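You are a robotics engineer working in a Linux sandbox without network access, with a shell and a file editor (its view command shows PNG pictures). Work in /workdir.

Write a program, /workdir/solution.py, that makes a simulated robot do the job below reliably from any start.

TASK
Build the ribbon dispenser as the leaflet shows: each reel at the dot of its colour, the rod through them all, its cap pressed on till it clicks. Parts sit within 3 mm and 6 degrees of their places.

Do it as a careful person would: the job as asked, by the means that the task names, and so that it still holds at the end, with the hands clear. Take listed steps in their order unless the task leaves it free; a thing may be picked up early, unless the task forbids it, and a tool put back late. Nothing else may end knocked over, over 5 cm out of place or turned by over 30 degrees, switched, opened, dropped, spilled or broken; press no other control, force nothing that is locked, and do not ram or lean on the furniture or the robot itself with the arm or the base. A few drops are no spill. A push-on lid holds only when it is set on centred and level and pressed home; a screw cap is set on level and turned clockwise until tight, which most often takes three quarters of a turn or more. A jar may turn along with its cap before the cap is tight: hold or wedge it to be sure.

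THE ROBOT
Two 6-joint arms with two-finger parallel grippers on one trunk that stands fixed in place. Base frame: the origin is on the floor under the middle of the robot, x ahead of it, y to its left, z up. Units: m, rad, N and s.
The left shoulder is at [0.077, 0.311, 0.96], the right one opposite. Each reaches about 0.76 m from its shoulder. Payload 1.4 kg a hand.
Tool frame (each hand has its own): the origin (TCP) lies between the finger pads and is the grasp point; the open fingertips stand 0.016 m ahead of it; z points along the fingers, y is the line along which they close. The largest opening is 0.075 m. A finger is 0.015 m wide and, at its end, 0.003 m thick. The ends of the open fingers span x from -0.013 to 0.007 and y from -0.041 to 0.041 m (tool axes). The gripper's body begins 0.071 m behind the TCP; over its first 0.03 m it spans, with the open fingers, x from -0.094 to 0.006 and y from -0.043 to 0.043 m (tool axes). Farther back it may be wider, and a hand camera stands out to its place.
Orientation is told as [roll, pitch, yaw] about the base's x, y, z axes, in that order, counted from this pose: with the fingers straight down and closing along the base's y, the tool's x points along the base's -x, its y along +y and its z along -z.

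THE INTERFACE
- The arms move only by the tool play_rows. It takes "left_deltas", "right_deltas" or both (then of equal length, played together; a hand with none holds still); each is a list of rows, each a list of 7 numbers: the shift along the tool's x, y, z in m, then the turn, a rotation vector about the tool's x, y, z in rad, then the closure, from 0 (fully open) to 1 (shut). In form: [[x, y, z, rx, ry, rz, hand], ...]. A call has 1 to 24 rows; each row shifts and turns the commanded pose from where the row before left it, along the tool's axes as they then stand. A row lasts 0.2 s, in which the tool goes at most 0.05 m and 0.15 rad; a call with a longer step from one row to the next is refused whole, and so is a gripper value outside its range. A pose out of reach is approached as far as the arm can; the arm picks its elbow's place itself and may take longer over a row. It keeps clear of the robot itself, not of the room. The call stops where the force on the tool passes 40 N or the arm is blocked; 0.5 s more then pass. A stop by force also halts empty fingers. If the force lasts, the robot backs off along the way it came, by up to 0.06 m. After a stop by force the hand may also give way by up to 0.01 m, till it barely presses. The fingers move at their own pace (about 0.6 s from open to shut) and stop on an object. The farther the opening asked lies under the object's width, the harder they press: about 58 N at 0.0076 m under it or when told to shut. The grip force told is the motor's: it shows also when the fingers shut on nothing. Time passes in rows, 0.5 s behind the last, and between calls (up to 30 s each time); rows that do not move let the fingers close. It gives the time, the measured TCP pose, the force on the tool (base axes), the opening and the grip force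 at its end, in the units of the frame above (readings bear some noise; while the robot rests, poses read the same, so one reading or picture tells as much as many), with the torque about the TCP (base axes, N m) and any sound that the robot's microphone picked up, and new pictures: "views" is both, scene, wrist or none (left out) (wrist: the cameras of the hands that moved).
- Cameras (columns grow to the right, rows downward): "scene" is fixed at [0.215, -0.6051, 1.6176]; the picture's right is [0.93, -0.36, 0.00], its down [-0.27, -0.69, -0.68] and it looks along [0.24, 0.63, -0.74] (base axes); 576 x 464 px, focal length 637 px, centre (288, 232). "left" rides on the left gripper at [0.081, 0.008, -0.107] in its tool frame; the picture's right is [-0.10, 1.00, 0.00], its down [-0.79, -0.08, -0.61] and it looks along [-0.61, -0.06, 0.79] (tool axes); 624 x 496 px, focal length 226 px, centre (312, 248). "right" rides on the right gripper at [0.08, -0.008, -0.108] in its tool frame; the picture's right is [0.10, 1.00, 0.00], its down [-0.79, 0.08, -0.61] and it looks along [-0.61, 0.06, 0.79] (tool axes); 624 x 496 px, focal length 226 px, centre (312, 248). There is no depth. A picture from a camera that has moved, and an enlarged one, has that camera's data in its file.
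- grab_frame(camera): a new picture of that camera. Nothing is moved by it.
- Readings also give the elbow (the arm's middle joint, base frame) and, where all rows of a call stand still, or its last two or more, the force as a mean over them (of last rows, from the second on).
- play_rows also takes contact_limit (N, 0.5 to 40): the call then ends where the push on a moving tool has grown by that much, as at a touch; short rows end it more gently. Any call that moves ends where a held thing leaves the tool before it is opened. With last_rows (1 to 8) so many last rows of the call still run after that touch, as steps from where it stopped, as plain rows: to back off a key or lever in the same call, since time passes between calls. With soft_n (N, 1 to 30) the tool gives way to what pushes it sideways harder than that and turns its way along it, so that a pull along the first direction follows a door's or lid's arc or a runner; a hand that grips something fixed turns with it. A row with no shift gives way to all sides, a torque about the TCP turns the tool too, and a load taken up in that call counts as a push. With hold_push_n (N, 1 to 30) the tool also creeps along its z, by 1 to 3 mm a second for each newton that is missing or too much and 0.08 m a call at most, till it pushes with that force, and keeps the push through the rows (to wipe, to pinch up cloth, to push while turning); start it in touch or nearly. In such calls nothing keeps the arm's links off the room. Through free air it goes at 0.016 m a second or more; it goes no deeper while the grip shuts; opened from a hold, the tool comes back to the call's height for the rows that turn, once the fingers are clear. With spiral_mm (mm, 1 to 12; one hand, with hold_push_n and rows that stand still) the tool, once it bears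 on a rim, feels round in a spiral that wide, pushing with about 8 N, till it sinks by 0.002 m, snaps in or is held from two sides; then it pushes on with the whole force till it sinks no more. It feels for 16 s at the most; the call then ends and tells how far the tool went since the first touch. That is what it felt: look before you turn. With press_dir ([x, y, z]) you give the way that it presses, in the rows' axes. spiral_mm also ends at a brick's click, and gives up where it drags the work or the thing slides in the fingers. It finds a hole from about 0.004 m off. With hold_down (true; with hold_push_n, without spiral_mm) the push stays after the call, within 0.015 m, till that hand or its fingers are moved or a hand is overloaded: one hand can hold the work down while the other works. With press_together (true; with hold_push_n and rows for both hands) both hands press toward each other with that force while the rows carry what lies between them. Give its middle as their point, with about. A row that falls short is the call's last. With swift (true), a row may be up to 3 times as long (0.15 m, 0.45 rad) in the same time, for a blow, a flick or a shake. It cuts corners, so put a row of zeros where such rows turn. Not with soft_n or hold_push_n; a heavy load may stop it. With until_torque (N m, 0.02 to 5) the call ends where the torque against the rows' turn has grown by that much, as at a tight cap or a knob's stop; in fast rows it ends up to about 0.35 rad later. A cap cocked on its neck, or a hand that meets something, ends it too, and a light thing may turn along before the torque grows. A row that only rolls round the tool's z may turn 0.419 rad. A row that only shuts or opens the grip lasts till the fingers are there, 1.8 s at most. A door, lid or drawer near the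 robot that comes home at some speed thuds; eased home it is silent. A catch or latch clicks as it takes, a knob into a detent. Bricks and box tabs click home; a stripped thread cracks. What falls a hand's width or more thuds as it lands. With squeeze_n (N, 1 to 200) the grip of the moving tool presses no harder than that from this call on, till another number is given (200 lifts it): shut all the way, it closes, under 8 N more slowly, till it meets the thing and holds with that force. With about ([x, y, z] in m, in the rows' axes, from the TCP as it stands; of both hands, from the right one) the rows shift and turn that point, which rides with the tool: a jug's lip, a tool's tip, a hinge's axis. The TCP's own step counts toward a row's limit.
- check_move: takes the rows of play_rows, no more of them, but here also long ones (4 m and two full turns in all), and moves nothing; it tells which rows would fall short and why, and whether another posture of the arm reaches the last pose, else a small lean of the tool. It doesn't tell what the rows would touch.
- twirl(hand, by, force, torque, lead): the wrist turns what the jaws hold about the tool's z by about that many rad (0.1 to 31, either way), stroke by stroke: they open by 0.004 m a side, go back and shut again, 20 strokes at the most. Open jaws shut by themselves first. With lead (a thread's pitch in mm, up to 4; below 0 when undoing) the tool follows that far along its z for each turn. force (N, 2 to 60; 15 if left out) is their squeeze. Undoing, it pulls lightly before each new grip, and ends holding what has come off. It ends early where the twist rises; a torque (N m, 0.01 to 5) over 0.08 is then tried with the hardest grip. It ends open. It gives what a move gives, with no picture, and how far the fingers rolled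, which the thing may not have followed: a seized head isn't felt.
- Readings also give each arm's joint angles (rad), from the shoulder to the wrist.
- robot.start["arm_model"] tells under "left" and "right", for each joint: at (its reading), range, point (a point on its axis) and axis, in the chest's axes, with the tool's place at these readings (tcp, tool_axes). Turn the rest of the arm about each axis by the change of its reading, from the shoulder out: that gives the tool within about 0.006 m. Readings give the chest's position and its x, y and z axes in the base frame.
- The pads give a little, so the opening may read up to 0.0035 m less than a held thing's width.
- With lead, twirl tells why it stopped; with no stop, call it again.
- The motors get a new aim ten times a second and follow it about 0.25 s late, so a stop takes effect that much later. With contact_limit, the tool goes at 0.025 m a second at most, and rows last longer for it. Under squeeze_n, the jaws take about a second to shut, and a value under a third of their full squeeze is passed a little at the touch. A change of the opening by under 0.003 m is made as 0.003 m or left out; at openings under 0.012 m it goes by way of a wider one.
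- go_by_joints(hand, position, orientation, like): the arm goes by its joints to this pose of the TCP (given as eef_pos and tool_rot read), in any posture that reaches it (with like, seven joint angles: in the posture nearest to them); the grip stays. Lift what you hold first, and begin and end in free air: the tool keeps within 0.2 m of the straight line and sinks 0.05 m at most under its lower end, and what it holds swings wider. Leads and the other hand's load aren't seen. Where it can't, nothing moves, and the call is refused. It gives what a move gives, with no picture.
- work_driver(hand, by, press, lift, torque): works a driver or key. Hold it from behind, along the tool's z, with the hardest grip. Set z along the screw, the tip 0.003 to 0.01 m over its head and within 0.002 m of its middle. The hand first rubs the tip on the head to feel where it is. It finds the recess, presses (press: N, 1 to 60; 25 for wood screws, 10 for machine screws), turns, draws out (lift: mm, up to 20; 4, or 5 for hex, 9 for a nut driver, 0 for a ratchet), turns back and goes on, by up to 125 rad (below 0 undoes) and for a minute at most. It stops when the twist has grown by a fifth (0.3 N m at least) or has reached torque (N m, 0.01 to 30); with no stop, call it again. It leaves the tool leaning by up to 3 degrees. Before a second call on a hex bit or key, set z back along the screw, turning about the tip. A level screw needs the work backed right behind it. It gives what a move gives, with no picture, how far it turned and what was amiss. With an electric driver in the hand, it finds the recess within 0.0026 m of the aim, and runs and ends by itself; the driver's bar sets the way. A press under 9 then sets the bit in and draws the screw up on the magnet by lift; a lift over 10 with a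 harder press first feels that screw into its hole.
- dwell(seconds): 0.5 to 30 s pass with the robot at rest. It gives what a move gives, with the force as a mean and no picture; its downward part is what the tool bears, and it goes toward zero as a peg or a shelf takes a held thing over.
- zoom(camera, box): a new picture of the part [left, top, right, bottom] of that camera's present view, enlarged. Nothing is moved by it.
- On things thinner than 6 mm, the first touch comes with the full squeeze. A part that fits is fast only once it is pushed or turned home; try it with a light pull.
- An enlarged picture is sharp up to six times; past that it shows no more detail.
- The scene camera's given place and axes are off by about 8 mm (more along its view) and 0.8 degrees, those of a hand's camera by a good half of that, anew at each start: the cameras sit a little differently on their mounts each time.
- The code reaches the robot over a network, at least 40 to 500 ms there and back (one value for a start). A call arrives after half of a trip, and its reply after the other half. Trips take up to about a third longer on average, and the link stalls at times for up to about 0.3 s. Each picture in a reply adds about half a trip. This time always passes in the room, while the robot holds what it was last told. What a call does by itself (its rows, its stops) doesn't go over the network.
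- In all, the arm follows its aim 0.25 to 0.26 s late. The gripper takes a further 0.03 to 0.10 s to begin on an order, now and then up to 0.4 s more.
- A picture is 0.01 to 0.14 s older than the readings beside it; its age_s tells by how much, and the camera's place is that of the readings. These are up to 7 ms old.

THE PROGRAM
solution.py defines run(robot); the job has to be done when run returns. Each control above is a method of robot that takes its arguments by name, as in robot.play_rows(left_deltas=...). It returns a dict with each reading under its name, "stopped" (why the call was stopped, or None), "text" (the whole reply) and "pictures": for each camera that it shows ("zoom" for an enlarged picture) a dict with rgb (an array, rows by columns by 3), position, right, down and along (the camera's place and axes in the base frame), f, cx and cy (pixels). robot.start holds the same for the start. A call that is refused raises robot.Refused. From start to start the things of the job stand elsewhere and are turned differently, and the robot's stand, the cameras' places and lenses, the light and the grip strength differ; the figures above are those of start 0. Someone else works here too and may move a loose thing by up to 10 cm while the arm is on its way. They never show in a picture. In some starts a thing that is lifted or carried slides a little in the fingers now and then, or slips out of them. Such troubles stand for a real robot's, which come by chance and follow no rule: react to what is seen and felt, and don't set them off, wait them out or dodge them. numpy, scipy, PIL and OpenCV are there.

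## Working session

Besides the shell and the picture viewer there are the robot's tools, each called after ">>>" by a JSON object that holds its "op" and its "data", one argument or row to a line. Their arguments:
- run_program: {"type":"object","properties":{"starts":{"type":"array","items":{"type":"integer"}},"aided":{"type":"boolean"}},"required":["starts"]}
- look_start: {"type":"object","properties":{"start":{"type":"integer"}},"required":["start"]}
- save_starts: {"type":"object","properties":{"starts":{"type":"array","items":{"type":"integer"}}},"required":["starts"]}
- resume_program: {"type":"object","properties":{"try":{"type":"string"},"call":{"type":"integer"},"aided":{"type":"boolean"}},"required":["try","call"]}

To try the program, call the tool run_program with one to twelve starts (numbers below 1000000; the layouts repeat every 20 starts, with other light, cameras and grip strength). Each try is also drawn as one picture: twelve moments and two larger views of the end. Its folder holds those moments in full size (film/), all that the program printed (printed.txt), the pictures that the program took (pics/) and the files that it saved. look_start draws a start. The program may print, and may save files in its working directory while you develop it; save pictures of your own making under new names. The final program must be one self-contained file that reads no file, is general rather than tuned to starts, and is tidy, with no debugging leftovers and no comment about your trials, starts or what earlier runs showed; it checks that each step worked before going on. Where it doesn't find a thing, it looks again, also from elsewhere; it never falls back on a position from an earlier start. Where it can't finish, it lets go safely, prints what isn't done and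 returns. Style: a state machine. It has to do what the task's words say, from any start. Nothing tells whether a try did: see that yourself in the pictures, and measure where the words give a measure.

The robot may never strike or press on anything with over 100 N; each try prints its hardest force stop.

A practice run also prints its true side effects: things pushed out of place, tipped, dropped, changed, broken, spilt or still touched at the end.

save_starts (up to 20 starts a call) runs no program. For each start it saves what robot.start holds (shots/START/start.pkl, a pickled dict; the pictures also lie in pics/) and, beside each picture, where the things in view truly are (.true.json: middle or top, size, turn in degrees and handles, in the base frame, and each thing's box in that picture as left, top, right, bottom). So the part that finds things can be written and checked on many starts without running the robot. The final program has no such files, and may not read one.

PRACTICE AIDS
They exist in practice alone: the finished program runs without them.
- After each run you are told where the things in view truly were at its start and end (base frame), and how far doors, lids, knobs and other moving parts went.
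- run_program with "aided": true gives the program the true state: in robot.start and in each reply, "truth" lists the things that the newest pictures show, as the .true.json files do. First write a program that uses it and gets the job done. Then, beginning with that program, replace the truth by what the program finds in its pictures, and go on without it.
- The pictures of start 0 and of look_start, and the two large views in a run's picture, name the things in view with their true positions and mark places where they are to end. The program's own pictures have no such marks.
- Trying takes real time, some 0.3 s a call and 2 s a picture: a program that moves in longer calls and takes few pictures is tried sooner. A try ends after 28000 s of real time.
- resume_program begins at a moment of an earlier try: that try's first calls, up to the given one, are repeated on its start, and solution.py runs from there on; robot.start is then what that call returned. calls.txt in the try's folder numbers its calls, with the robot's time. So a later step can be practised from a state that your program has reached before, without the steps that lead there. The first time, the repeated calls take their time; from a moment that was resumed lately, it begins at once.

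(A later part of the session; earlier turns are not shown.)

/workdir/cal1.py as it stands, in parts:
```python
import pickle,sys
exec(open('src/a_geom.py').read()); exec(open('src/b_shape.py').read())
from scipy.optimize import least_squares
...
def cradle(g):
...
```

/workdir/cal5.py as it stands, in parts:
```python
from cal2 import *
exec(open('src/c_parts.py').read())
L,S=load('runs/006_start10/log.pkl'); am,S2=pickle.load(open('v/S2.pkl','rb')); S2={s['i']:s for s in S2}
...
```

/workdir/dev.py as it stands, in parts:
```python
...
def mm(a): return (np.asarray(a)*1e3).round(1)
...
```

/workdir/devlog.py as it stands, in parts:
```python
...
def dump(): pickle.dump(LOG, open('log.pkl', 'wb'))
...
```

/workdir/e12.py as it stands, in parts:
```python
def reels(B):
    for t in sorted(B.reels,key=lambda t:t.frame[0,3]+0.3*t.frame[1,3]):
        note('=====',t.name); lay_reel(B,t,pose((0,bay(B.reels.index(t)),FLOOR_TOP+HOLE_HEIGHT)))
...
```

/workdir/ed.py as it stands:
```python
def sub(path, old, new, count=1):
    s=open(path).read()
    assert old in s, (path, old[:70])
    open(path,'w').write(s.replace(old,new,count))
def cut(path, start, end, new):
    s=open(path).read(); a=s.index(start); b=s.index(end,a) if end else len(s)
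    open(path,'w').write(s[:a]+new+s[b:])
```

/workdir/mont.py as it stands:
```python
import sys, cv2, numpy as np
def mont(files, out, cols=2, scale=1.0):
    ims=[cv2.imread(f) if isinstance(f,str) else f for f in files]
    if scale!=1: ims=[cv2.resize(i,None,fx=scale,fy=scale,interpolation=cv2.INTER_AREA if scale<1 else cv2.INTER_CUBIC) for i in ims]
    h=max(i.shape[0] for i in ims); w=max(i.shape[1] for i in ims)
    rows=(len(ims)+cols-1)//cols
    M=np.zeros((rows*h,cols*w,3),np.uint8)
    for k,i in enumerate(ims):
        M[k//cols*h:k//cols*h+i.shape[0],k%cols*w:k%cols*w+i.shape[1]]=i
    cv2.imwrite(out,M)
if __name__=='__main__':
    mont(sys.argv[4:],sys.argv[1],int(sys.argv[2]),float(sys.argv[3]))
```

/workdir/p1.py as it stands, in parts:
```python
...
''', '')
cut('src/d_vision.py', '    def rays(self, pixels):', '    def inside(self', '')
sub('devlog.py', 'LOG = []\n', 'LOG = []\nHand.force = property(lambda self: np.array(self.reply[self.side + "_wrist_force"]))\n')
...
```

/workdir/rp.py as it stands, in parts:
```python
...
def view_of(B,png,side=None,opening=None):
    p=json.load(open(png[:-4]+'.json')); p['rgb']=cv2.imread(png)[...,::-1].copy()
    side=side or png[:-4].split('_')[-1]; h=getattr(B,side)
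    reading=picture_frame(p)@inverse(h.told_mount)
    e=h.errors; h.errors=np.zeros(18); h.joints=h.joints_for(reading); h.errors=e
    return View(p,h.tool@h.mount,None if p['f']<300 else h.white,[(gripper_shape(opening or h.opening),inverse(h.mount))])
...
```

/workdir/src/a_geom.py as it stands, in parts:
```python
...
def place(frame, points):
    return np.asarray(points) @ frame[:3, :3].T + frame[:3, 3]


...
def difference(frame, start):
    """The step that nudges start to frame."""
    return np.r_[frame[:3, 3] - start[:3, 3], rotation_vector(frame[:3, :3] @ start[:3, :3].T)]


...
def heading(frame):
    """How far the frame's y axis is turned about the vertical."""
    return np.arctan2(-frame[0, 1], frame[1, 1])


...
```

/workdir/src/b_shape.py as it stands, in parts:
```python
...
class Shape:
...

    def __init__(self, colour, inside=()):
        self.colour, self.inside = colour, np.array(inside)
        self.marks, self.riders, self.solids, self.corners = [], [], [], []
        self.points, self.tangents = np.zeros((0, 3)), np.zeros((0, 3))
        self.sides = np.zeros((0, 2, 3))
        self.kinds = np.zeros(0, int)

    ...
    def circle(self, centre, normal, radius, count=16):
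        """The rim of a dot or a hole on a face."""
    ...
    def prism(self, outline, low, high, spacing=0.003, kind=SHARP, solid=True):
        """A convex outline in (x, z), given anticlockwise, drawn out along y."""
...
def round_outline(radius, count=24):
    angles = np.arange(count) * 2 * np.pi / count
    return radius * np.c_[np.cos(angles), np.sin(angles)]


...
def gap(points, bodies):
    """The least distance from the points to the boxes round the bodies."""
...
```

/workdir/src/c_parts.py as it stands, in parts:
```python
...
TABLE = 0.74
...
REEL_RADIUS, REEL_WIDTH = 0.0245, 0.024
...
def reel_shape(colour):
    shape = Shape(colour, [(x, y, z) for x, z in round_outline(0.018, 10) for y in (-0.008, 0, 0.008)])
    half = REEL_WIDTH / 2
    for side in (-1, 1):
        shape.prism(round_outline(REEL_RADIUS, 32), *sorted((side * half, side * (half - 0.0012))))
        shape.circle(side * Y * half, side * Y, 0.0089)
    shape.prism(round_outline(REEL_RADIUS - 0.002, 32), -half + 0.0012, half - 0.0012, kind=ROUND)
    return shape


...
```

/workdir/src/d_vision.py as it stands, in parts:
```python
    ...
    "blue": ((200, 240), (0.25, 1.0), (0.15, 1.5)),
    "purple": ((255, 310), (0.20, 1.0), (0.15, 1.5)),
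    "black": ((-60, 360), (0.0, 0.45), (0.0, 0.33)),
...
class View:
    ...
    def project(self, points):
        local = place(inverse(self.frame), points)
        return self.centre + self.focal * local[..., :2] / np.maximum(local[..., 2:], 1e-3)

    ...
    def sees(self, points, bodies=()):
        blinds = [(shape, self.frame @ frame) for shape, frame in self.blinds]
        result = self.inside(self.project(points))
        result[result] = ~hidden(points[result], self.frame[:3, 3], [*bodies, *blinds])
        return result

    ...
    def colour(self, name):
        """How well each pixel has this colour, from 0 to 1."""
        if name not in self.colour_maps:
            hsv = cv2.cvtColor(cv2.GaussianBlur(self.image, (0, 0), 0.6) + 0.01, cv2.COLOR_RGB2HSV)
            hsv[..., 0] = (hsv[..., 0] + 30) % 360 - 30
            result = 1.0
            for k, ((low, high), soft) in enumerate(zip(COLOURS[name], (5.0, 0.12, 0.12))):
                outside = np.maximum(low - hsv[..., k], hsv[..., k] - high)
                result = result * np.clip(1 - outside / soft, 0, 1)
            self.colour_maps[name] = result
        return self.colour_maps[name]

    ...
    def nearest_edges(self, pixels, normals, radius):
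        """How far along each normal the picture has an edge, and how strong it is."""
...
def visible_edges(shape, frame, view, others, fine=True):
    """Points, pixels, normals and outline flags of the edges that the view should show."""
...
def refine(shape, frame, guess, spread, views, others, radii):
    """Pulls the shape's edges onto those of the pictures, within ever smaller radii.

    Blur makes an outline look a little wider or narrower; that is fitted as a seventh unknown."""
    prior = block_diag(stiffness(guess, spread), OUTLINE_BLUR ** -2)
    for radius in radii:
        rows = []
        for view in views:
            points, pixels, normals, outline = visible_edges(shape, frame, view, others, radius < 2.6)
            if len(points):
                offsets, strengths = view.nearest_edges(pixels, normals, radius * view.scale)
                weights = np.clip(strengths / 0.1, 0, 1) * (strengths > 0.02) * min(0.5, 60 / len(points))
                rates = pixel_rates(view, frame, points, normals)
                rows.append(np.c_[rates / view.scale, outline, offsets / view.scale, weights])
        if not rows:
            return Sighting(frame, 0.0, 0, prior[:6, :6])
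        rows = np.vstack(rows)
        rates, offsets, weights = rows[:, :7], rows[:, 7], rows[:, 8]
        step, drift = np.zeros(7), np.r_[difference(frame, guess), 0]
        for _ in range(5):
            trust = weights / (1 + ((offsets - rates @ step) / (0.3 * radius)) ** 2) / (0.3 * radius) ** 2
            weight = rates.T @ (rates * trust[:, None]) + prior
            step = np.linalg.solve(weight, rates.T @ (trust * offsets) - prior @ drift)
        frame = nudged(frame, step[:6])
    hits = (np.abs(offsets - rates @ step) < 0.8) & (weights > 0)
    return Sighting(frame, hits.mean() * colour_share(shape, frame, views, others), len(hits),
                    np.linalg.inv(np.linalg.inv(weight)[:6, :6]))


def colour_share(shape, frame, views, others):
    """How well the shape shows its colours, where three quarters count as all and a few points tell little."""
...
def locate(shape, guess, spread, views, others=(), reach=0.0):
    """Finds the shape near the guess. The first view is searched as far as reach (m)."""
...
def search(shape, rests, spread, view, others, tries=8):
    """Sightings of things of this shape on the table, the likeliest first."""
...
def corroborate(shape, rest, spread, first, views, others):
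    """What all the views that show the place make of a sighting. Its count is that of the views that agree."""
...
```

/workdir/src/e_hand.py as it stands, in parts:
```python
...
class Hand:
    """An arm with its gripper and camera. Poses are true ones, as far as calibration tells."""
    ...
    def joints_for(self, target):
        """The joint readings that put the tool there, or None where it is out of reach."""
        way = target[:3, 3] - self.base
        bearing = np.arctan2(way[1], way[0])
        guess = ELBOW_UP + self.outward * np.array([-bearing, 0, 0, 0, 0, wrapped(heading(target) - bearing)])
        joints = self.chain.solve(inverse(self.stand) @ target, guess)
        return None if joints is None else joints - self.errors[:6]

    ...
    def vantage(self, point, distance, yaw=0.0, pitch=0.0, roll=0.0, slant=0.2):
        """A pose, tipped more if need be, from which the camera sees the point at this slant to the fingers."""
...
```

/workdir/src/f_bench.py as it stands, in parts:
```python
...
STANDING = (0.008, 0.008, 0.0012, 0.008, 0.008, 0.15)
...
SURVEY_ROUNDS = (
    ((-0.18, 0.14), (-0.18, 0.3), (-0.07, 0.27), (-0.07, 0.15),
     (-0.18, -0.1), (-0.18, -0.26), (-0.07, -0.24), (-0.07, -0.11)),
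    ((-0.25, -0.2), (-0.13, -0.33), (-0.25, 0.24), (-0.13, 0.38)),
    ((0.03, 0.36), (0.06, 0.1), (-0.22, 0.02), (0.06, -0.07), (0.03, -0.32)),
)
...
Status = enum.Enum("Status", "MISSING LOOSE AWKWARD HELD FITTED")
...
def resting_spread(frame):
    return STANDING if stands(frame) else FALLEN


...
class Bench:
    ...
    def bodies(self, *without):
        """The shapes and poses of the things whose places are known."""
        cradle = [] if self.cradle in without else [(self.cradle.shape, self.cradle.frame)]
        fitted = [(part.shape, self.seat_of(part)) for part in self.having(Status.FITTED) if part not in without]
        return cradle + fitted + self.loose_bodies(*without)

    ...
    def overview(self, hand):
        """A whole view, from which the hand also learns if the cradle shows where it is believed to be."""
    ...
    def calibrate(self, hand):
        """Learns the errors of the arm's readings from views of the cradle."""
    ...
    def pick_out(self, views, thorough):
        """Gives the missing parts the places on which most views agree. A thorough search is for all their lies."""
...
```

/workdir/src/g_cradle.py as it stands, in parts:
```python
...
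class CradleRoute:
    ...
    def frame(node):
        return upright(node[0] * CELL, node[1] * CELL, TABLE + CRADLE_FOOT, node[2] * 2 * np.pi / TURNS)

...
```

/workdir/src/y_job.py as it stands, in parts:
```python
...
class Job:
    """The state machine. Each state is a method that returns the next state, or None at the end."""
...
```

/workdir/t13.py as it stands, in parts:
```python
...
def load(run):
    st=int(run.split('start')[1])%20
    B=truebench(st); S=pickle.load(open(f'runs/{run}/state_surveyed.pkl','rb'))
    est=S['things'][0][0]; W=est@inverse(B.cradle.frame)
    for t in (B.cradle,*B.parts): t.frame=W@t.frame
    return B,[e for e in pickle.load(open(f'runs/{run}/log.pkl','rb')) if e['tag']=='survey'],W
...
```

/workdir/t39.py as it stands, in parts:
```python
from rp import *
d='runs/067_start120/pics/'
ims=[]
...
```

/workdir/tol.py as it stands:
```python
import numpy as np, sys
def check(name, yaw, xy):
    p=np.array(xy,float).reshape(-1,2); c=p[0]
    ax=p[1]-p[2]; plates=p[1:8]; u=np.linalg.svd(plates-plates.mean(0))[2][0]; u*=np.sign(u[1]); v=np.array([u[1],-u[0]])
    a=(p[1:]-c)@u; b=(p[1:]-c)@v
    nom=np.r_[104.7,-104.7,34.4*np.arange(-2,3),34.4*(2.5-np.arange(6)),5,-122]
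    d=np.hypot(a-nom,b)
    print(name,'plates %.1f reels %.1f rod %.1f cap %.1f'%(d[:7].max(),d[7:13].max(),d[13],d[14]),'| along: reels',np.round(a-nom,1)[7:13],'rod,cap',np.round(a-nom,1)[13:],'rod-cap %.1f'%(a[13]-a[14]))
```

```bash
cd /workdir && cat > sv.py <<'E'
"""sv.py RUN_start... : offline replay of calibration + first survey round; prints the score of each part"""
import dev
from dev import *
import json
dev.note=lambda *a:None
class Fake:
    def __init__(s,d):
        s.start=pickle.load(open(f'shots/{d.split("start")[1]}/start.pkl','rb'))
        s.pics=sorted([p for p in glob.glob(f'runs/{d}/pics/*.png') if not p.split('/')[-1].startswith('000')],key=lambda p:int(p.split('/')[-1].split('_')[0]))
    def pop(s,name):
        f=s.pics.pop(0); assert f.endswith(name+'.png'),(f,name)
        p=json.load(open(f[:-4]+'.json')); p['rgb']=cv2.imread(f)[...,::-1].copy(); return dict(pictures={name:p})
    def grab_frame(s,camera): return s.pop(camera)
    def zoom(s,camera,box): return s.pop('zoom')
def travel(self,t,cargo=()): self.joints=self.joints_for(t)
Hand.travel=travel
def so(self,o,**k): self.opening=o
Hand.set_opening=so
def views_of(d):
    job=Job(Fake(d)); job.calibrate(); B=job.bench; views=[]
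    for a,y in SURVEY_ROUNDS[0]:
        hand=B.hands[0 if y>0 else 1]; v=hand.vantage(np.array([max(B.cradle.frame[0,3]+a,.24),y,TABLE]),.28)
        if v is not None: hand.travel(v); views.append(B.overview(hand))
    return B,views
def scores(B,views):
    for p in B.parts: p.status,p.home=Status.MISSING,None
    for v in views: v.colour_maps={}
    out={}
    def nt(*a):
        if a[0]=='found': out.setdefault(a[1],[]).append(a[2][0])
    dev.note=nt; B.pick_out(views,False); dev.note=lambda *a:None
    return ' '.join(f"{n.split()[0][:4]} {min(out[n])[0]:.2f}/{min(c for _,c in out[n])}" if len(out.get(n,()))==sum(p.name==n for p in B.parts) else n+' MISSING' for n in dict.fromkeys(p.name for p in B.parts))
if __name__=='__main__':
    for d in sys.argv[1:]:
        try: B,views=views_of(d)
        except (AssertionError,Setback) as e: print(d,'replay differs',e); continue
        print(d[9:].rjust(4),scores(B,views),flush=True)
E
time (python3 sv.py 067_start{120,101,102,103,104,105} > v/o1.txt 2>&1 & python3 sv.py 067_start{106,107,108,109,110,135} > v/o2.txt 2>&1; wait); cat v/o1.txt v/o2.txt
```

```text
 120 rod 0.90/7 red 0.76/5 oran 0.69/3 yell 0.80/5 gree 0.67/3 blue 0.72/4 purple reel MISSING end 0.79/5 divi 0.82/3 cap 0.99/6
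 101 rod 0.95/5 red 0.82/5 oran 0.86/2 yell 0.78/3 gree 0.80/2 blue 0.83/5 purp 0.82/2 end 0.86/5 divi 0.84/2 cap 0.99/6
 102 rod 0.92/4 red 0.76/4 oran 0.77/2 yell 0.78/4 gree 0.71/2 blue 0.76/5 purple reel MISSING end 0.80/5 divi 0.79/2 cap 0.97/6
 103 rod 0.95/3 red 0.76/5 oran 0.77/2 yell 0.78/3 gree 0.75/2 blue 0.79/5 purp 0.78/2 end 0.83/5 divi 0.82/2 cap 0.98/6
 104 rod 0.88/6 red 0.74/5 oran 0.82/5 yell 0.75/4 gree 0.75/2 blue 0.75/6 purp 0.80/3 end 0.75/5 divi 0.81/4 cap 1.00/6
 105 rod 0.84/6 red 0.77/5 oran 0.76/3 yell 0.82/3 gree 0.74/2 blue 0.72/4 purp 0.75/2 end 0.73/5 divi 0.81/2 cap 0.92/6
 106 rod 0.95/5 red 0.77/5 oran 0.79/2 yell 0.76/3 gree 0.76/2 blue 0.80/5 purp 0.79/2 end 0.80/4 divi 0.83/2 cap 0.98/6
 107 rod 0.84/6 red 0.79/5 oran 0.81/3 yell 0.82/5 gree 0.83/2 blue 0.77/4 purp 0.84/2 end 0.78/5 divi 0.77/3 cap 0.95/6
 108 rod 0.95/6 red 0.80/5 oran 0.86/3 yell 0.77/5 gree 0.77/2 blue 0.86/4 purp 0.80/2 end 0.81/5 divi 0.84/2 cap 1.00/6
 109 rod 0.95/3 red 0.77/4 oran 0.87/2 yell 0.82/4 gree 0.80/2 blue 0.81/5 purple reel MISSING end 0.83/5 divi 0.85/2 cap 0.99/5
 110 rod 0.92/6 red 0.77/5 oran 0.82/4 yell 0.81/4 gree 0.74/2 blue 0.86/5 purp 0.79/3 end 0.78/5 divi 0.83/2 cap 0.97/6
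 135 rod 0.93/6 red 0.75/5 oran 0.85/5 yell 0.82/5 gree 0.85/4 blue 0.88/5 purp 0.78/4 end 0.84/5 divi 0.87/2 cap 1.00/5
real	4m8.770s
user	7m41.557s
sys	0m1.696s
```

```bash
cd /workdir && python3 - <<'E'
from ed import *
sub('src/d_vision.py','"purple": ((255, 310)','"purple": ((255, 335)')
sub('src/d_vision.py','(hsv[..., 0] + 30) % 360 - 30','(hsv[..., 0] + 20) % 360 - 20')
E
cat > t40.py <<'E'
from sv import *
for d in sys.argv[1:]:
    B,views=views_of(d); print(d[9:],scores(B,views),flush=True)
    for r in B.reels[1::2]:
        if r.frame is None: continue
        row=[]
        for v in views:
            o=B.bodies(r)
            if v.sees(place(r.frame,r.shape.inside),o).mean()>.7:
                s=locate(r.shape,r.frame,STANDING,[v],o,.01); row.append(f'{s.score:.2f}({colour_share(r.shape,s.frame,[v],o):.2f})')
        print('    ',r.name,*row)
E
(python3 t40.py 067_start{120,109} > v/o1.txt 2>&1 & python3 t40.py 067_start{102,105} > v/o2.txt 2>&1; wait); cat v/o1.txt v/o2.txt
```

```text
120 rod 0.89/7 red 0.76/5 oran 0.71/4 yell 0.79/5 gree 0.68/3 blue 0.72/4 purp 0.65/3 end 0.79/5 divi 0.84/3 cap 0.99/6
     orange reel 0.65(1.00) 0.55(1.00) 0.53(1.00) 0.76(1.00) 0.90(1.00)
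     green reel 0.70(1.00) 0.56(1.00) 0.62(1.00) 0.78(1.00)
     purple reel 0.70(1.00) 0.49(1.00) 0.71(1.00) 0.69(1.00)
109 rod 0.95/3 red 0.77/4 oran 0.87/2 yell 0.82/4 gree 0.80/2 blue 0.81/5 purp 0.82/2 end 0.83/5 divi 0.85/2 cap 0.99/5
     orange reel 0.87(1.00) 0.86(1.00)
     green reel 0.88(1.00) 0.74(1.00)
     purple reel 0.84(1.00) 0.80(1.00)
102 rod 0.92/4 red 0.76/4 oran 0.77/2 yell 0.77/4 gree 0.71/2 blue 0.75/5 purp 0.76/2 end 0.80/5 divi 0.79/2 cap 0.97/6
     orange reel 0.82(1.00) 0.72(1.00)
     green reel 0.74(1.00) 0.66(1.00)
     purple reel 0.75(1.00) 0.79(1.00)
105 rod 0.84/6 red 0.77/5 oran 0.76/3 yell 0.82/3 gree 0.74/2 blue 0.72/4 purp 0.76/2 end 0.73/5 divi 0.80/2 cap 0.92/6
     orange reel 0.83(1.00) 0.77(1.00) 0.69(1.00)
     green reel 0.76(1.00) 0.72(1.00)
     purple reel 0.82(1.00) 0.69(1.00)
```

```bash
cd /workdir && cat > t41.py <<'E'
from sv import *
B,views=views_of('067_start120'); scores(B,views)
pickle.dump(dict(views=[(dict(rgb=v.rgb,f=v.focal,cx=v.centre[0]+.5,cy=v.centre[1]+.5),v.frame,v.white) for v in views],frames=[p.frame for p in B.parts]),open('v/s120.pkl','wb'))
ims=[]
for r in B.reels[1::2]:
    for v in views[:4]:
        o=B.bodies(r); s=locate(r.shape,r.frame,STANDING,[v],o,.01)
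        pts,px,n,ol=visible_edges(r.shape,s.frame,v,o); off,st=v.nearest_edges(px,n,1.2)
        k=5; im=cv2.resize(v.rgb[...,::-1],None,fx=k,fy=k,interpolation=cv2.INTER_CUBIC)
        for p,a,b in zip(px,off,st): cv2.circle(im,tuple(np.round((p+.5)*k-.5).astype(int)),1,(0,255,0) if abs(a)<.8 and b>.02 else (0,0,255) if b>.02 else (255,255,0),-1)
        c=np.round(v.project(s.frame[:3,3])*k).astype(int); im=np.pad(im,((200,200),(200,200),(0,0)))[c[1]+30:c[1]+370,c[0]+40:c[0]+360].copy()
        cv2.putText(im,f'{s.score:.2f} {mm(difference(s.frame,r.frame)[:3])}',(5,18),0,.5,(0,0,0),2); ims.append(im)
mont(ims,'v/a.png',4)
print([B.left.robot.start['pictures'][s]['f'] for s in('left','right')], mm(B.left.errors))
E
python3 t41.py
```

```text
[226.3, 226.3] [ 12.8  12.7  -9.1  89.5  -8.3 -91.7  31.   -1.1   0.2   5.3  -3.6   0.   -5.1  -0.4   3.4   2.8   0.8   2.2]
```

View /workdir/v/a.png

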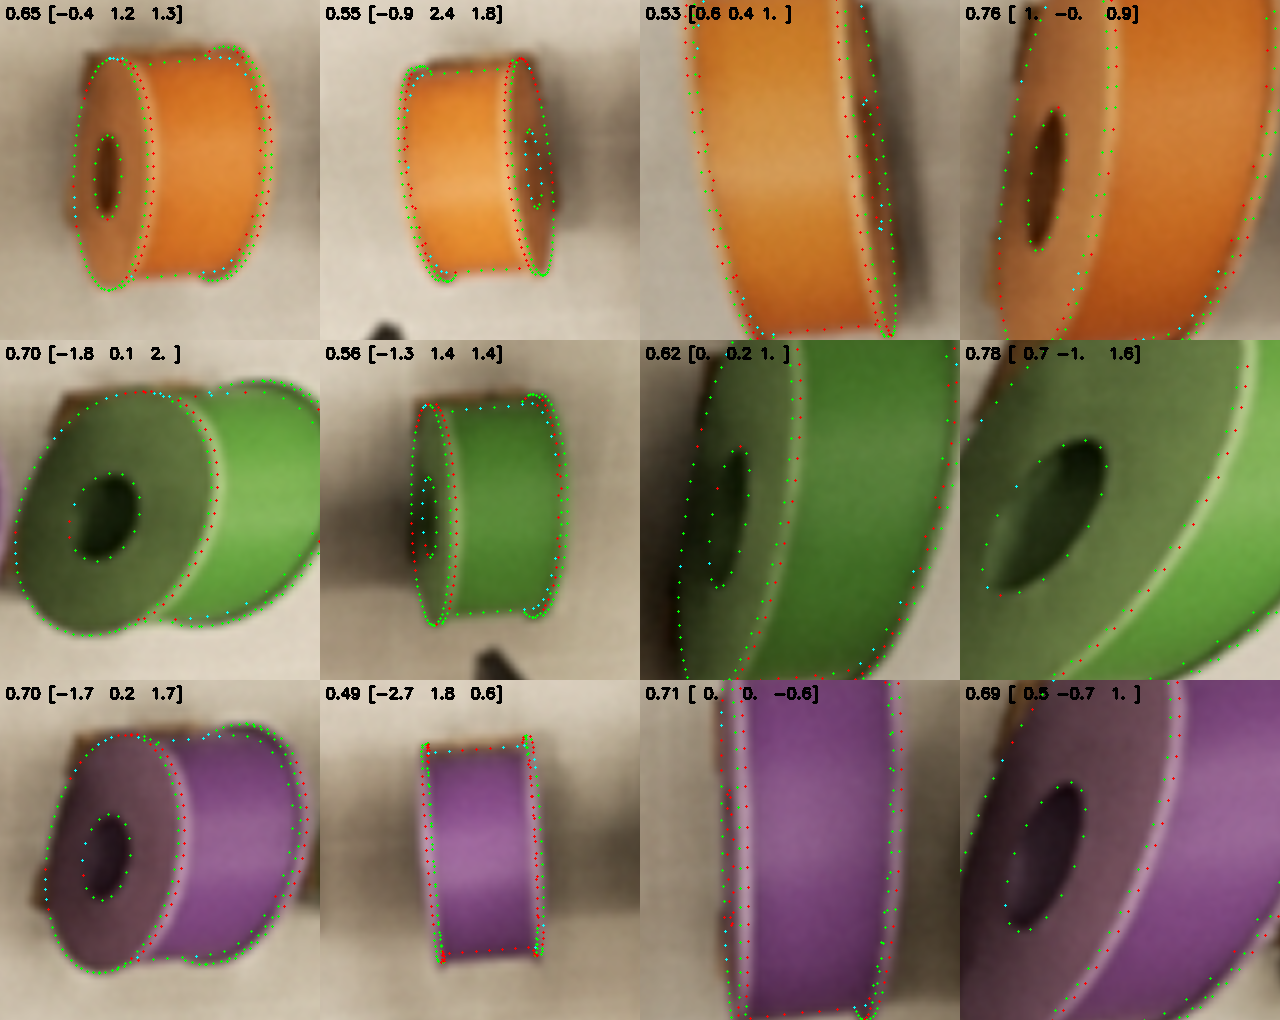

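```bash
cd /workdir && python3 - <<'E'
from ed import *
sub('src/b_shape.py','''    def __init__(self, colour, inside=()):
        self.colour, self.inside = colour, np.array(inside)
''','''    def __init__(self, colour, inside=()):
        self.colour, self.inside = colour, np.array(inside)
        self.distinct = 1.0  # the share of its edges that a picture tells apart
''')
sub('src/c_parts.py','''    half = REEL_WIDTH / 2
    for side in (-1, 1):
        shape.prism(round_outline(REEL_RADIUS, 32)''','''    shape.distinct = 0.85  # the two edges of a flange blur into one
    half = REEL_WIDTH / 2
    for side in (-1, 1):
        shape.prism(round_outline(REEL_RADIUS, 32)''')
sub('src/d_vision.py','hits.mean() * colour_share(','hits.mean() / shape.distinct * colour_share(')
E
cat > t42.py <<'E'
from sv import *
for d in sys.argv[1:]:
    B,views=views_of(d); print(d[9:],scores(B,views),flush=True); row=[]
    for r in B.reels:
        # false candidates: nothing but this reel's own place and the cradle is known
        o=[(r.shape,r.frame),(B.cradle.shape,B.cradle.frame)]; c=[]
        for v in views:
            for rests in r.lies:
                sp=resting_spread(rests[0])
                c+=[(s.score,corroborate(r.shape,rests[0],sp,s,views,o)) for s in search(r.shape,rests,sp,v,o,6)]
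        row+=[f'{r.name} {a:.2f}->{k.score:.2f}/{k.count} {mm(k.frame[:3,3])}' for a,k in c if gap(place(k.frame,r.shape.inside),o)>.002]
    print('   false:',row,flush=True)
E
time (python3 t42.py 067_start{120,101,102,103,104} > v/o1.txt 2>&1 & python3 t42.py 067_start{105,106,107,109,135} > v/o2.txt 2>&1; wait); cat v/o1.txt v/o2.txt
```

```text
120 rod 0.89/7 red 0.89/5 oran 0.80/5 yell 0.93/5 gree 0.80/4 blue 0.84/5 purp 0.76/3 end 0.79/5 divi 0.84/3 cap 0.99/6
   false: ['orange reel 0.78->0.43/1 [ 568.3 -165.1  764.5]', 'orange reel 0.63->0.00/0 [ 552.7 -222.1  764.5]', 'orange reel 0.62->0.00/0 [ 551.2 -224.1  752. ]', 'orange reel 0.63->0.45/1 [ 547.5 -182.4  764.5]', 'orange reel 0.66->0.00/0 [ 552.6 -166.8  752. ]']
101 rod 0.95/5 red 0.96/5 oran 1.01/2 yell 0.92/3 gree 0.95/2 blue 0.97/5 purp 0.98/2 end 0.86/5 divi 0.84/2 cap 0.99/6
   false: ['orange reel 0.61->0.00/0 [ 441.2 -216.8  764.5]', 'orange reel 0.76->0.35/1 [ 469.1 -146.   764.5]', 'orange reel 0.61->0.12/1 [ 469.9 -177.9  752. ]', 'orange reel 0.64->0.36/1 [ 463.2 -158.8  752. ]', 'orange reel 0.62->0.00/0 [ 360.7 -188.7  764.5]']
102 rod 0.92/4 red 0.84/5 oran 0.91/2 yell 0.91/4 gree 0.83/2 blue 0.89/5 purp 0.90/2 end 0.80/5 divi 0.79/2 cap 0.97/6
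   false: ['orange reel 0.69->0.39/1 [ 377.5 -133.2  764.5]', 'orange reel 0.67->0.40/1 [ 351.9 -140.5  764.5]']
103 rod 0.95/3 red 0.89/5 oran 0.89/2 yell 0.92/3 gree 0.89/2 blue 0.93/5 purp 0.92/2 end 0.83/5 divi 0.82/2 cap 0.98/6
   false: ['orange reel 0.64->0.00/0 [ 451.7 -164.9  752. ]']
104 rod 0.88/6 red 0.86/5 oran 0.96/5 yell 0.88/4 gree 0.87/2 blue 0.89/6 purp 0.94/3 end 0.76/5 divi 0.81/4 cap 1.00/6
   false: ['orange reel 0.62->0.27/1 [ 374.1 -199.6  764.5]', 'orange reel 0.64->0.00/0 [429.1 217.7 764.5]', 'orange reel 0.63->0.33/1 [ 350.9 -191.9  764.5]', 'orange reel 0.67->0.17/1 [ 448.6 -163.6  764.5]']
105 rod 0.84/6 red 0.90/5 oran 0.90/3 yell 0.96/3 gree 0.87/2 blue 0.85/4 purp 0.89/2 end 0.73/5 divi 0.80/2 cap 0.92/6
   false: ['orange reel 0.74->0.45/1 [ 469.1 -160.8  764.5]', 'orange reel 0.65->0.00/0 [ 459.4 -163.9  764.5]']
106 rod 0.94/5 red 0.91/5 oran 0.92/2 yell 0.90/3 gree 0.90/2 blue 0.95/5 purp 0.96/2 end 0.80/4 divi 0.83/2 cap 0.98/6
   false: ['orange reel 0.64->0.20/1 [469.1 246.9 764.5]', 'orange reel 0.63->0.25/1 [481.1 244.2 764.5]', 'orange reel 0.60->0.00/0 [ 407.9 -178.1  752. ]', 'orange reel 0.61->0.26/1 [481.  244.2 764.5]']
107 rod 0.84/6 red 0.94/5 oran 0.96/3 yell 0.97/5 gree 0.98/2 blue 0.91/4 purp 0.98/2 end 0.79/5 divi 0.76/3 cap 0.95/6
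   false: ['orange reel 0.61->0.21/1 [ 487.4 -216.   764.5]', 'orange reel 0.82->0.22/2 [565.5 198.7 764.5]', 'orange reel 0.86->0.28/1 [549.8 204.1 764.5]', 'orange reel 0.60->0.18/1 [549.  194.  764.5]', 'orange reel 0.63->0.00/0 [589.5 177.8 752. ]', 'orange reel 0.69->0.26/2 [544.6 204.5 764.5]', 'orange reel 0.66->0.32/2 [ 473.7 -215.   752. ]', 'orange reel 0.72->0.25/1 [ 560.6 -174.7  764.5]']
109 rod 0.95/3 red 0.91/4 oran 1.02/2 yell 0.96/4 gree 0.94/2 blue 0.95/5 purp 0.97/2 end 0.83/5 divi 0.85/2 cap 0.99/5
   false: ['orange reel 0.64->0.32/2 [418.2 243.6 764.5]', 'orange reel 0.61->0.33/2 [422.4 242.4 764.5]', 'orange reel 0.61->0.42/1 [ 334.1 -180.2  764.5]', 'orange reel 0.78->0.13/1 [ 428.6 -137.5  764.5]', 'orange reel 0.69->0.11/1 [ 435.6 -137.3  764.5]']
135 rod 0.93/6 red 0.92/4 oran 1.00/5 yell 0.97/5 gree 1.00/4 blue 1.03/5 purp 0.98/4 end 0.84/5 divi 0.86/2 cap 1.00/5
   false: ['orange reel 0.65->0.29/2 [545.  202.9 764.5]', 'orange reel 0.73->0.39/1 [ 405.6 -253.   764.5]', 'orange reel 0.99->0.29/2 [541.3 202.9 764.5]', 'orange reel 0.82->0.29/2 [541.8 201.7 764.5]', 'orange reel 0.66->0.37/1 [ 439.4 -196.1  764.5]', 'orange reel 0.70->0.00/0 [ 430.3 -208.7  752. ]', 'orange reel 0.62->0.47/2 [ 422.3 -198.2  764.5]', 'orange reel 0.66->0.30/2 [ 519.8 -177.8  764.5]', 'orange reel 0.64->0.22/2 [ 530.4 -176.5  764.5]', 'orange reel 0.67->0.29/1 [ 516.6 -179.2  764.5]']
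real	4m5.795s
user	7m58.654s
sys	0m1.656s
```

```bash
cd /workdir
for s in 101 103 120; do awk '$NF=="zoom"{n++; if(n==3||n==4) printf "%s(%ss) ",$1,$2}' runs/067_start$s/calls.txt; ls runs/067_start$s/film | head -6 | tr '\n' ' '; echo; done; python3 - <<'E'
from mont import *
import glob
ims=[]
for s in (101,103,120):
    z=sorted(glob.glob(f'runs/067_start{s}/pics/*_zoom.png'),key=lambda p:int(p.split('/')[-1].split('_')[0]))[2]
    f=sorted(glob.glob(f'runs/067_start{s}/film/*.png'))
    k=(3,4) if s!=120 else (3,4)
    for p in (f[0],f[k[0]],f[k[1]],z):
        im=cv2.resize(cv2.imread(p),(400,322)); cv2.putText(im,f'{s} {p.split("/")[-1]}',(5,18),0,.55,(0,255,255),2); ims.append(im)
mont(ims,'v/a.png',4)
E
```

```text
78(162.1s) 117(225.9s) 00_0s.png 01_35s.png 02_78s.png 03_118s.png 04_190s.png 05_267s.png 
78(148.2s) 113(207.7s) 00_0s.png 01_33s.png 02_70s.png 03_108s.png 04_173s.png 05_246s.png 
134(281.4s) 145(314.5s) 00_0s.png 01_39s.png 02_94s.png 03_161s.png 04_232s.png 05_380s.png 
```

View /workdir/v/a.png

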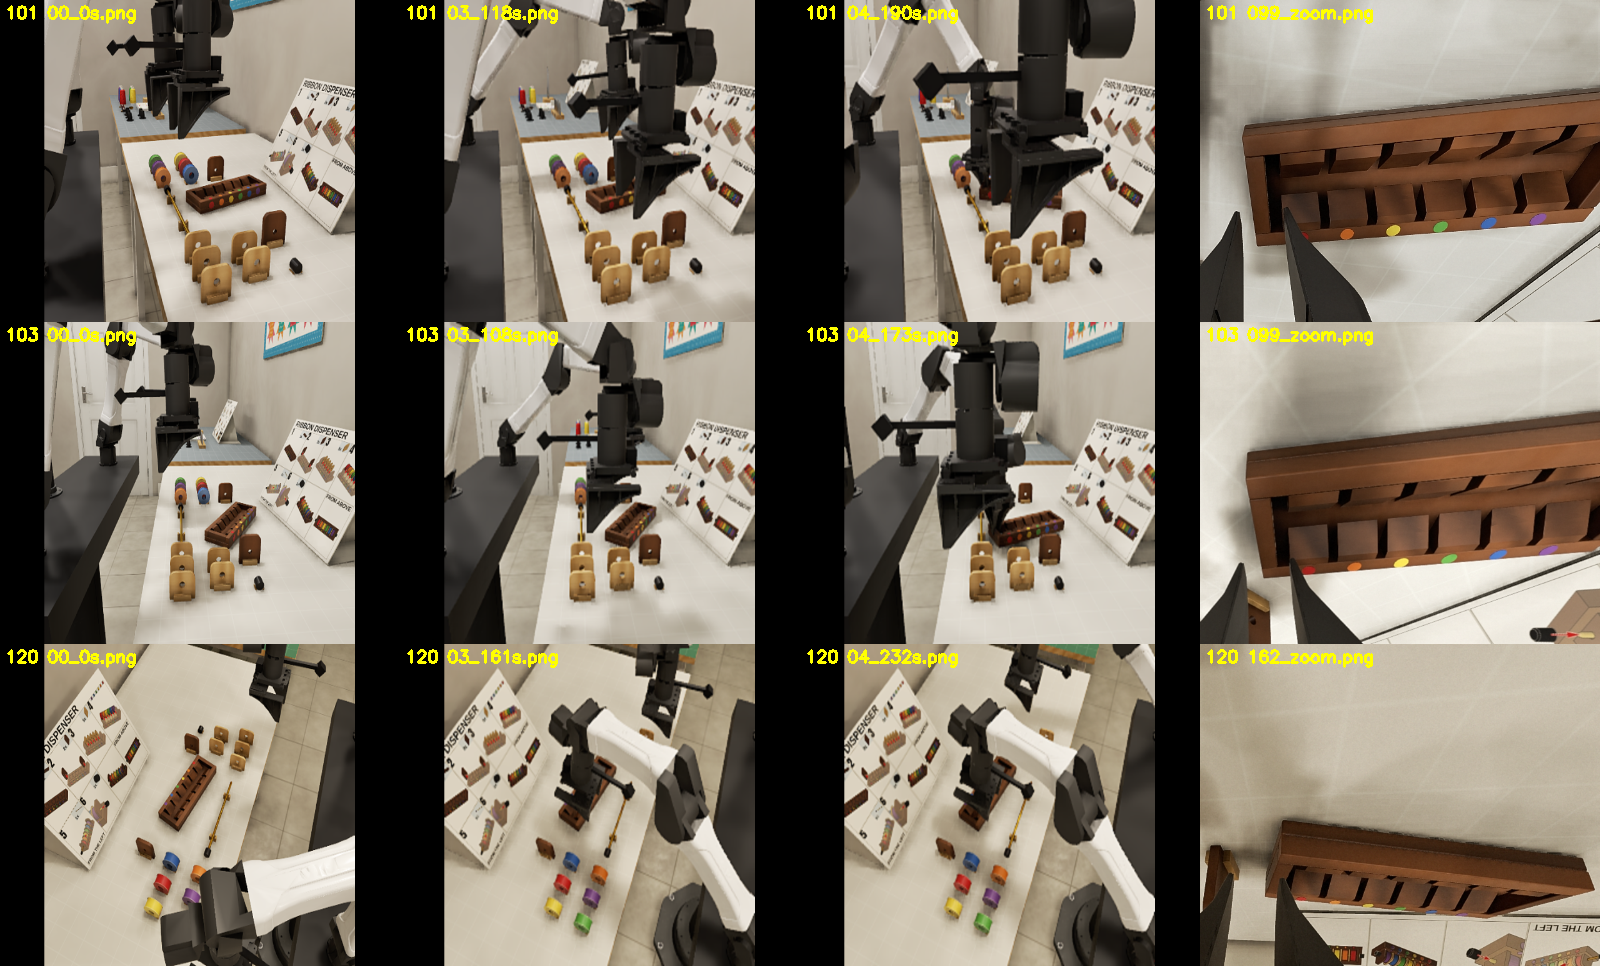

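```bash
cd /workdir && for s in 101 103 120; do echo $s; awk '{print $NF}' runs/067_start$s/calls.txt | head -300 | tail -n +71 | cut -c1-1 | tr -d '\n'; echo; awk '$NF=="zoom"||$NF=="grab_frame"{if($1>70&&$1<300) printf "%s%s ",$1,substr($NF,1,1)}' runs/067_start$s/calls.txt; echo; done
```

```text
101
pdgppppzpppppppppppppppppppppppppppppppppppppdzpppzpppdgpppdpdzpdpdpdpdppdppdppdpdppdppdpdppdpdppppppppdpdzppdpdzpdpdpdpdpdpdppdppdppzzppppppppzppdpdzpdpdpdpdpdppdpppdppzzppppppppzppppzpppppppppzzppppppppzppppzppppppppzzpppppppppz
73g 78z 117z 121z 126g 133z 177z 183z 204z 205z 214z 220z 240z 241z 250z 255z 265z 266z 275z 280z 289z 290z 
103
gpppdpdzpdpdpdpppppppppppppppppppppppppppdzpppzpppdgpppdpzppppdppdppppppppppdpdpppppppppppdzppdpdzpdpdpdpdpdppdppdppzzppppppppppppzppdpdzpdpdpdpdpdpdppdpppdppzzppppppppzppppzppppppppzzpppppppppppzppppzppppppppzzpppppzzpppppzzppppp
71g 78z 113z 117z 122g 128z 162z 168z 187z 188z 201z 207z 229z 230z 239z 244z 253z 254z 266z 271z 280z 281z 287z 288z 294z 295z 
120
pdgpdgpgpdgpgpgpgpdgpgppdgpgppgpgpdgpdgpdgpgpdgpdgpgpdgpgpgppppzpppdgppdpdzpdpdppdpppppppppppppdzppdpdzpdpdpdpdpdpdpdpdpdppppppppppppppppppppdpdzppdpdzppppppppppppdpdpdppdpdppppppppppdzppdpdzpdpdpdpdpdpdppdppdpdppzzppppppppzppdpdz
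73g 76g 78g 81g 83g 85g 87g 90g 92g 96g 98g 101g 103g 106g 109g 112g 114g 117g 120g 122g 125g 127g 129g 134z 139g 145z 167z 173z 215z 221z 255z 261z 284z 285z 294z 
```

```bash
cd /workdir && cat > t43.py <<'E'
from sv import *
from rp import view_of
dev.note=lambda *a:None
ims=[]
for s,cs in ((101,(117,121,126,133)),(103,(113,117,122,128)),(120,(127,134,139,145))):
    d=f'067_start{s}'; B,views=views_of(d)
    calls=[int(l.split()[0]) for l in open(f'runs/{d}/calls.txt') if l.split()[-1] in('zoom','grab_frame')]
    pics=dict(zip(calls,Fake(d).pics)); print(s,'surveyed',mm(B.cradle.frame[:3,3]),round(np.degrees(heading(B.cradle.frame))))
    for c in cs:
        best=[]
        for side in ('left','right') if 'zoom' in pics[c] else (None,):
            try: v=view_of(B,pics[c],side,0.026)
            except Exception as e: continue
            best+=[(x.score,side,x,v) for x in itertools.islice(search(B.cradle.shape,B.cradle.lies[0],[0.02]*3+[.06,.06,.2],v,[]),1)]
        im=cv2.imread(pics[c])
        if best:
            sc,side,x,v=max(best,key=lambda b:b[0]); print('  ',c,side,round(sc,2),mm(x.frame[:3,3]),round(np.degrees(heading(x.frame))))
        else: print('  ',c,'none')
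        im=cv2.resize(im,(400,318)); cv2.putText(im,f'{s} call {c}',(5,18),0,.55,(0,255,255),2); ims.append(im)
mont(ims,'v/a.png',4)
E
python3 t43.py
```

```text
101 surveyed [527.9 115.1 742. ] 105
   117 left 0.88 [505.   16.5 743.2] 37
   121 left 0.9 [561.   34.3 742. ] 37
   126 None 0.92 [559.6  33.3 740.4] 37
   133 left 0.9 [560.9  31.4 742.4] 37
103 surveyed [522.2  52.3 742. ] 146
   113 left 0.71 [494.5  18.7 741.6] 45
   117 none
   122 None 0.88 [564.6  17.2 741. ] 47
   128 left 0.88 [563.2  16.7 741.9] 46
120 surveyed [597.7   9.  742. ] 168
   127 none
   134 right 0.91 [659.7  17.2 741.6] 165
   139 None 0.87 [664.9  18.  740.5] 165
   145 left 0.9 [668.9  19.8 742.3] 165
```

View /workdir/v/a.png

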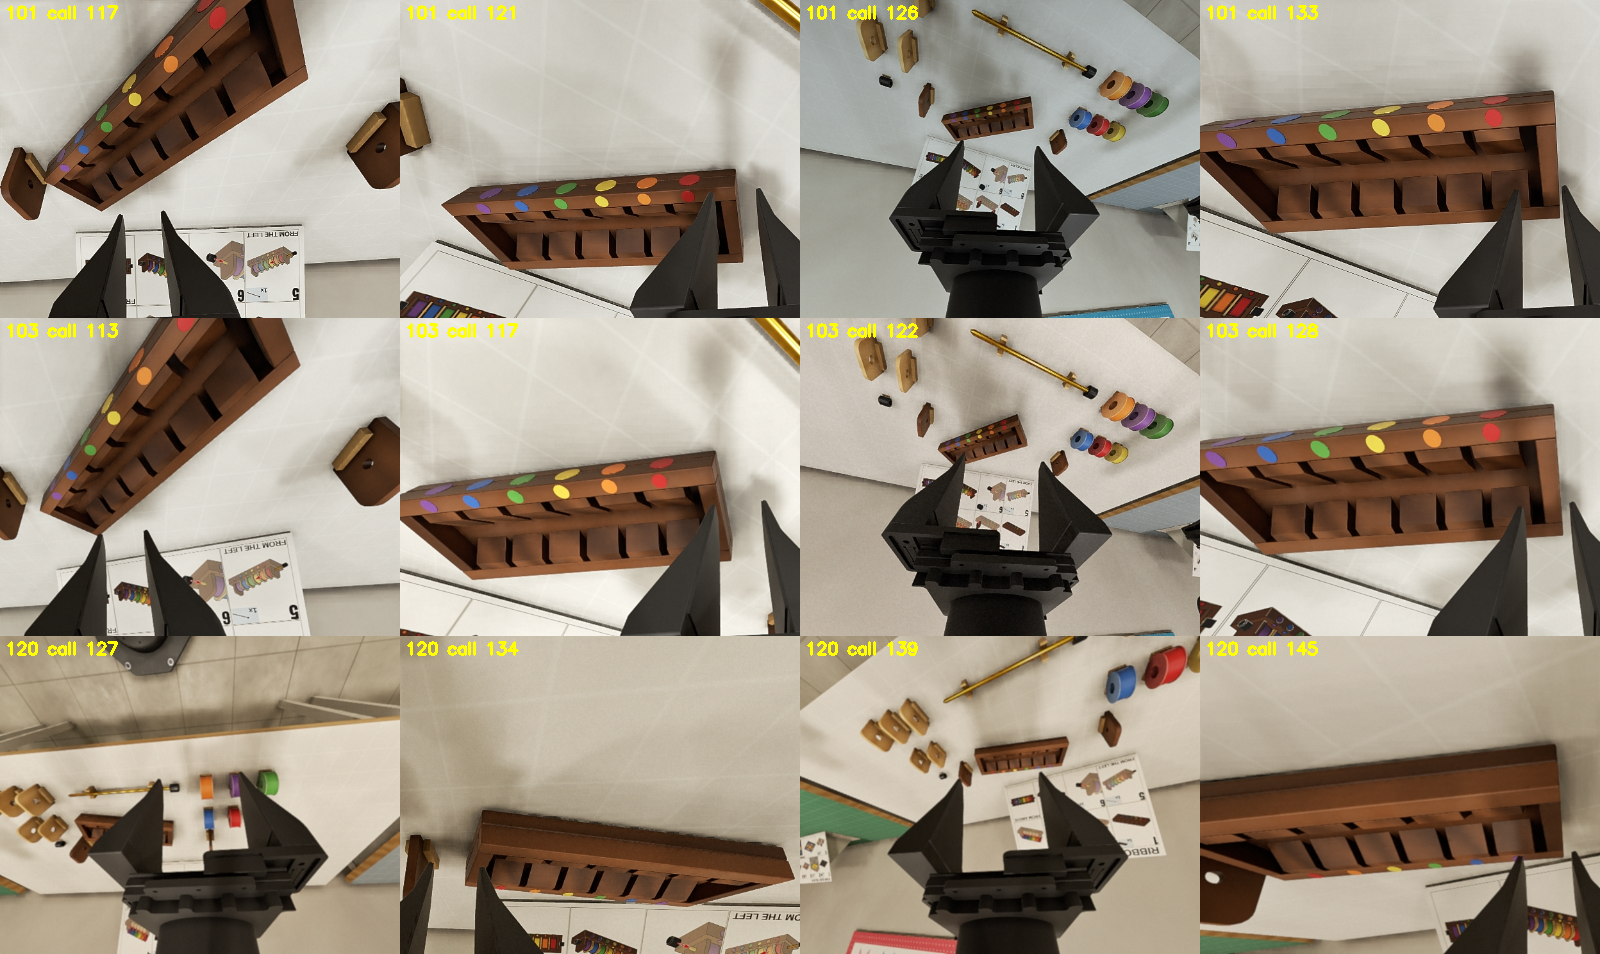

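```bash
cd /workdir && python3 final.py && diff solution_067.py solution.py; cp solution.py solution_068.py
```

```text
unused globals []
unused attrs []
2255 lines
96a97
>         self.distinct = 1.0  # the share of its edges that a picture tells apart
264a266
>     shape.distinct = 0.85  # the two edges of a flange blur into one
342c344
<     "purple": ((255, 310), (0.20, 1.0), (0.15, 1.5)),
---
>     "purple": ((255, 335), (0.20, 1.0), (0.15, 1.5)),
403c405
<             hsv[..., 0] = (hsv[..., 0] + 30) % 360 - 30
---
>             hsv[..., 0] = (hsv[..., 0] + 20) % 360 - 20
517c519
<     return Sighting(frame, hits.mean() * colour_share(shape, frame, views, others), len(hits),
---
>     return Sighting(frame, hits.mean() / shape.distinct * colour_share(shape, frame, views, others), len(hits),
```

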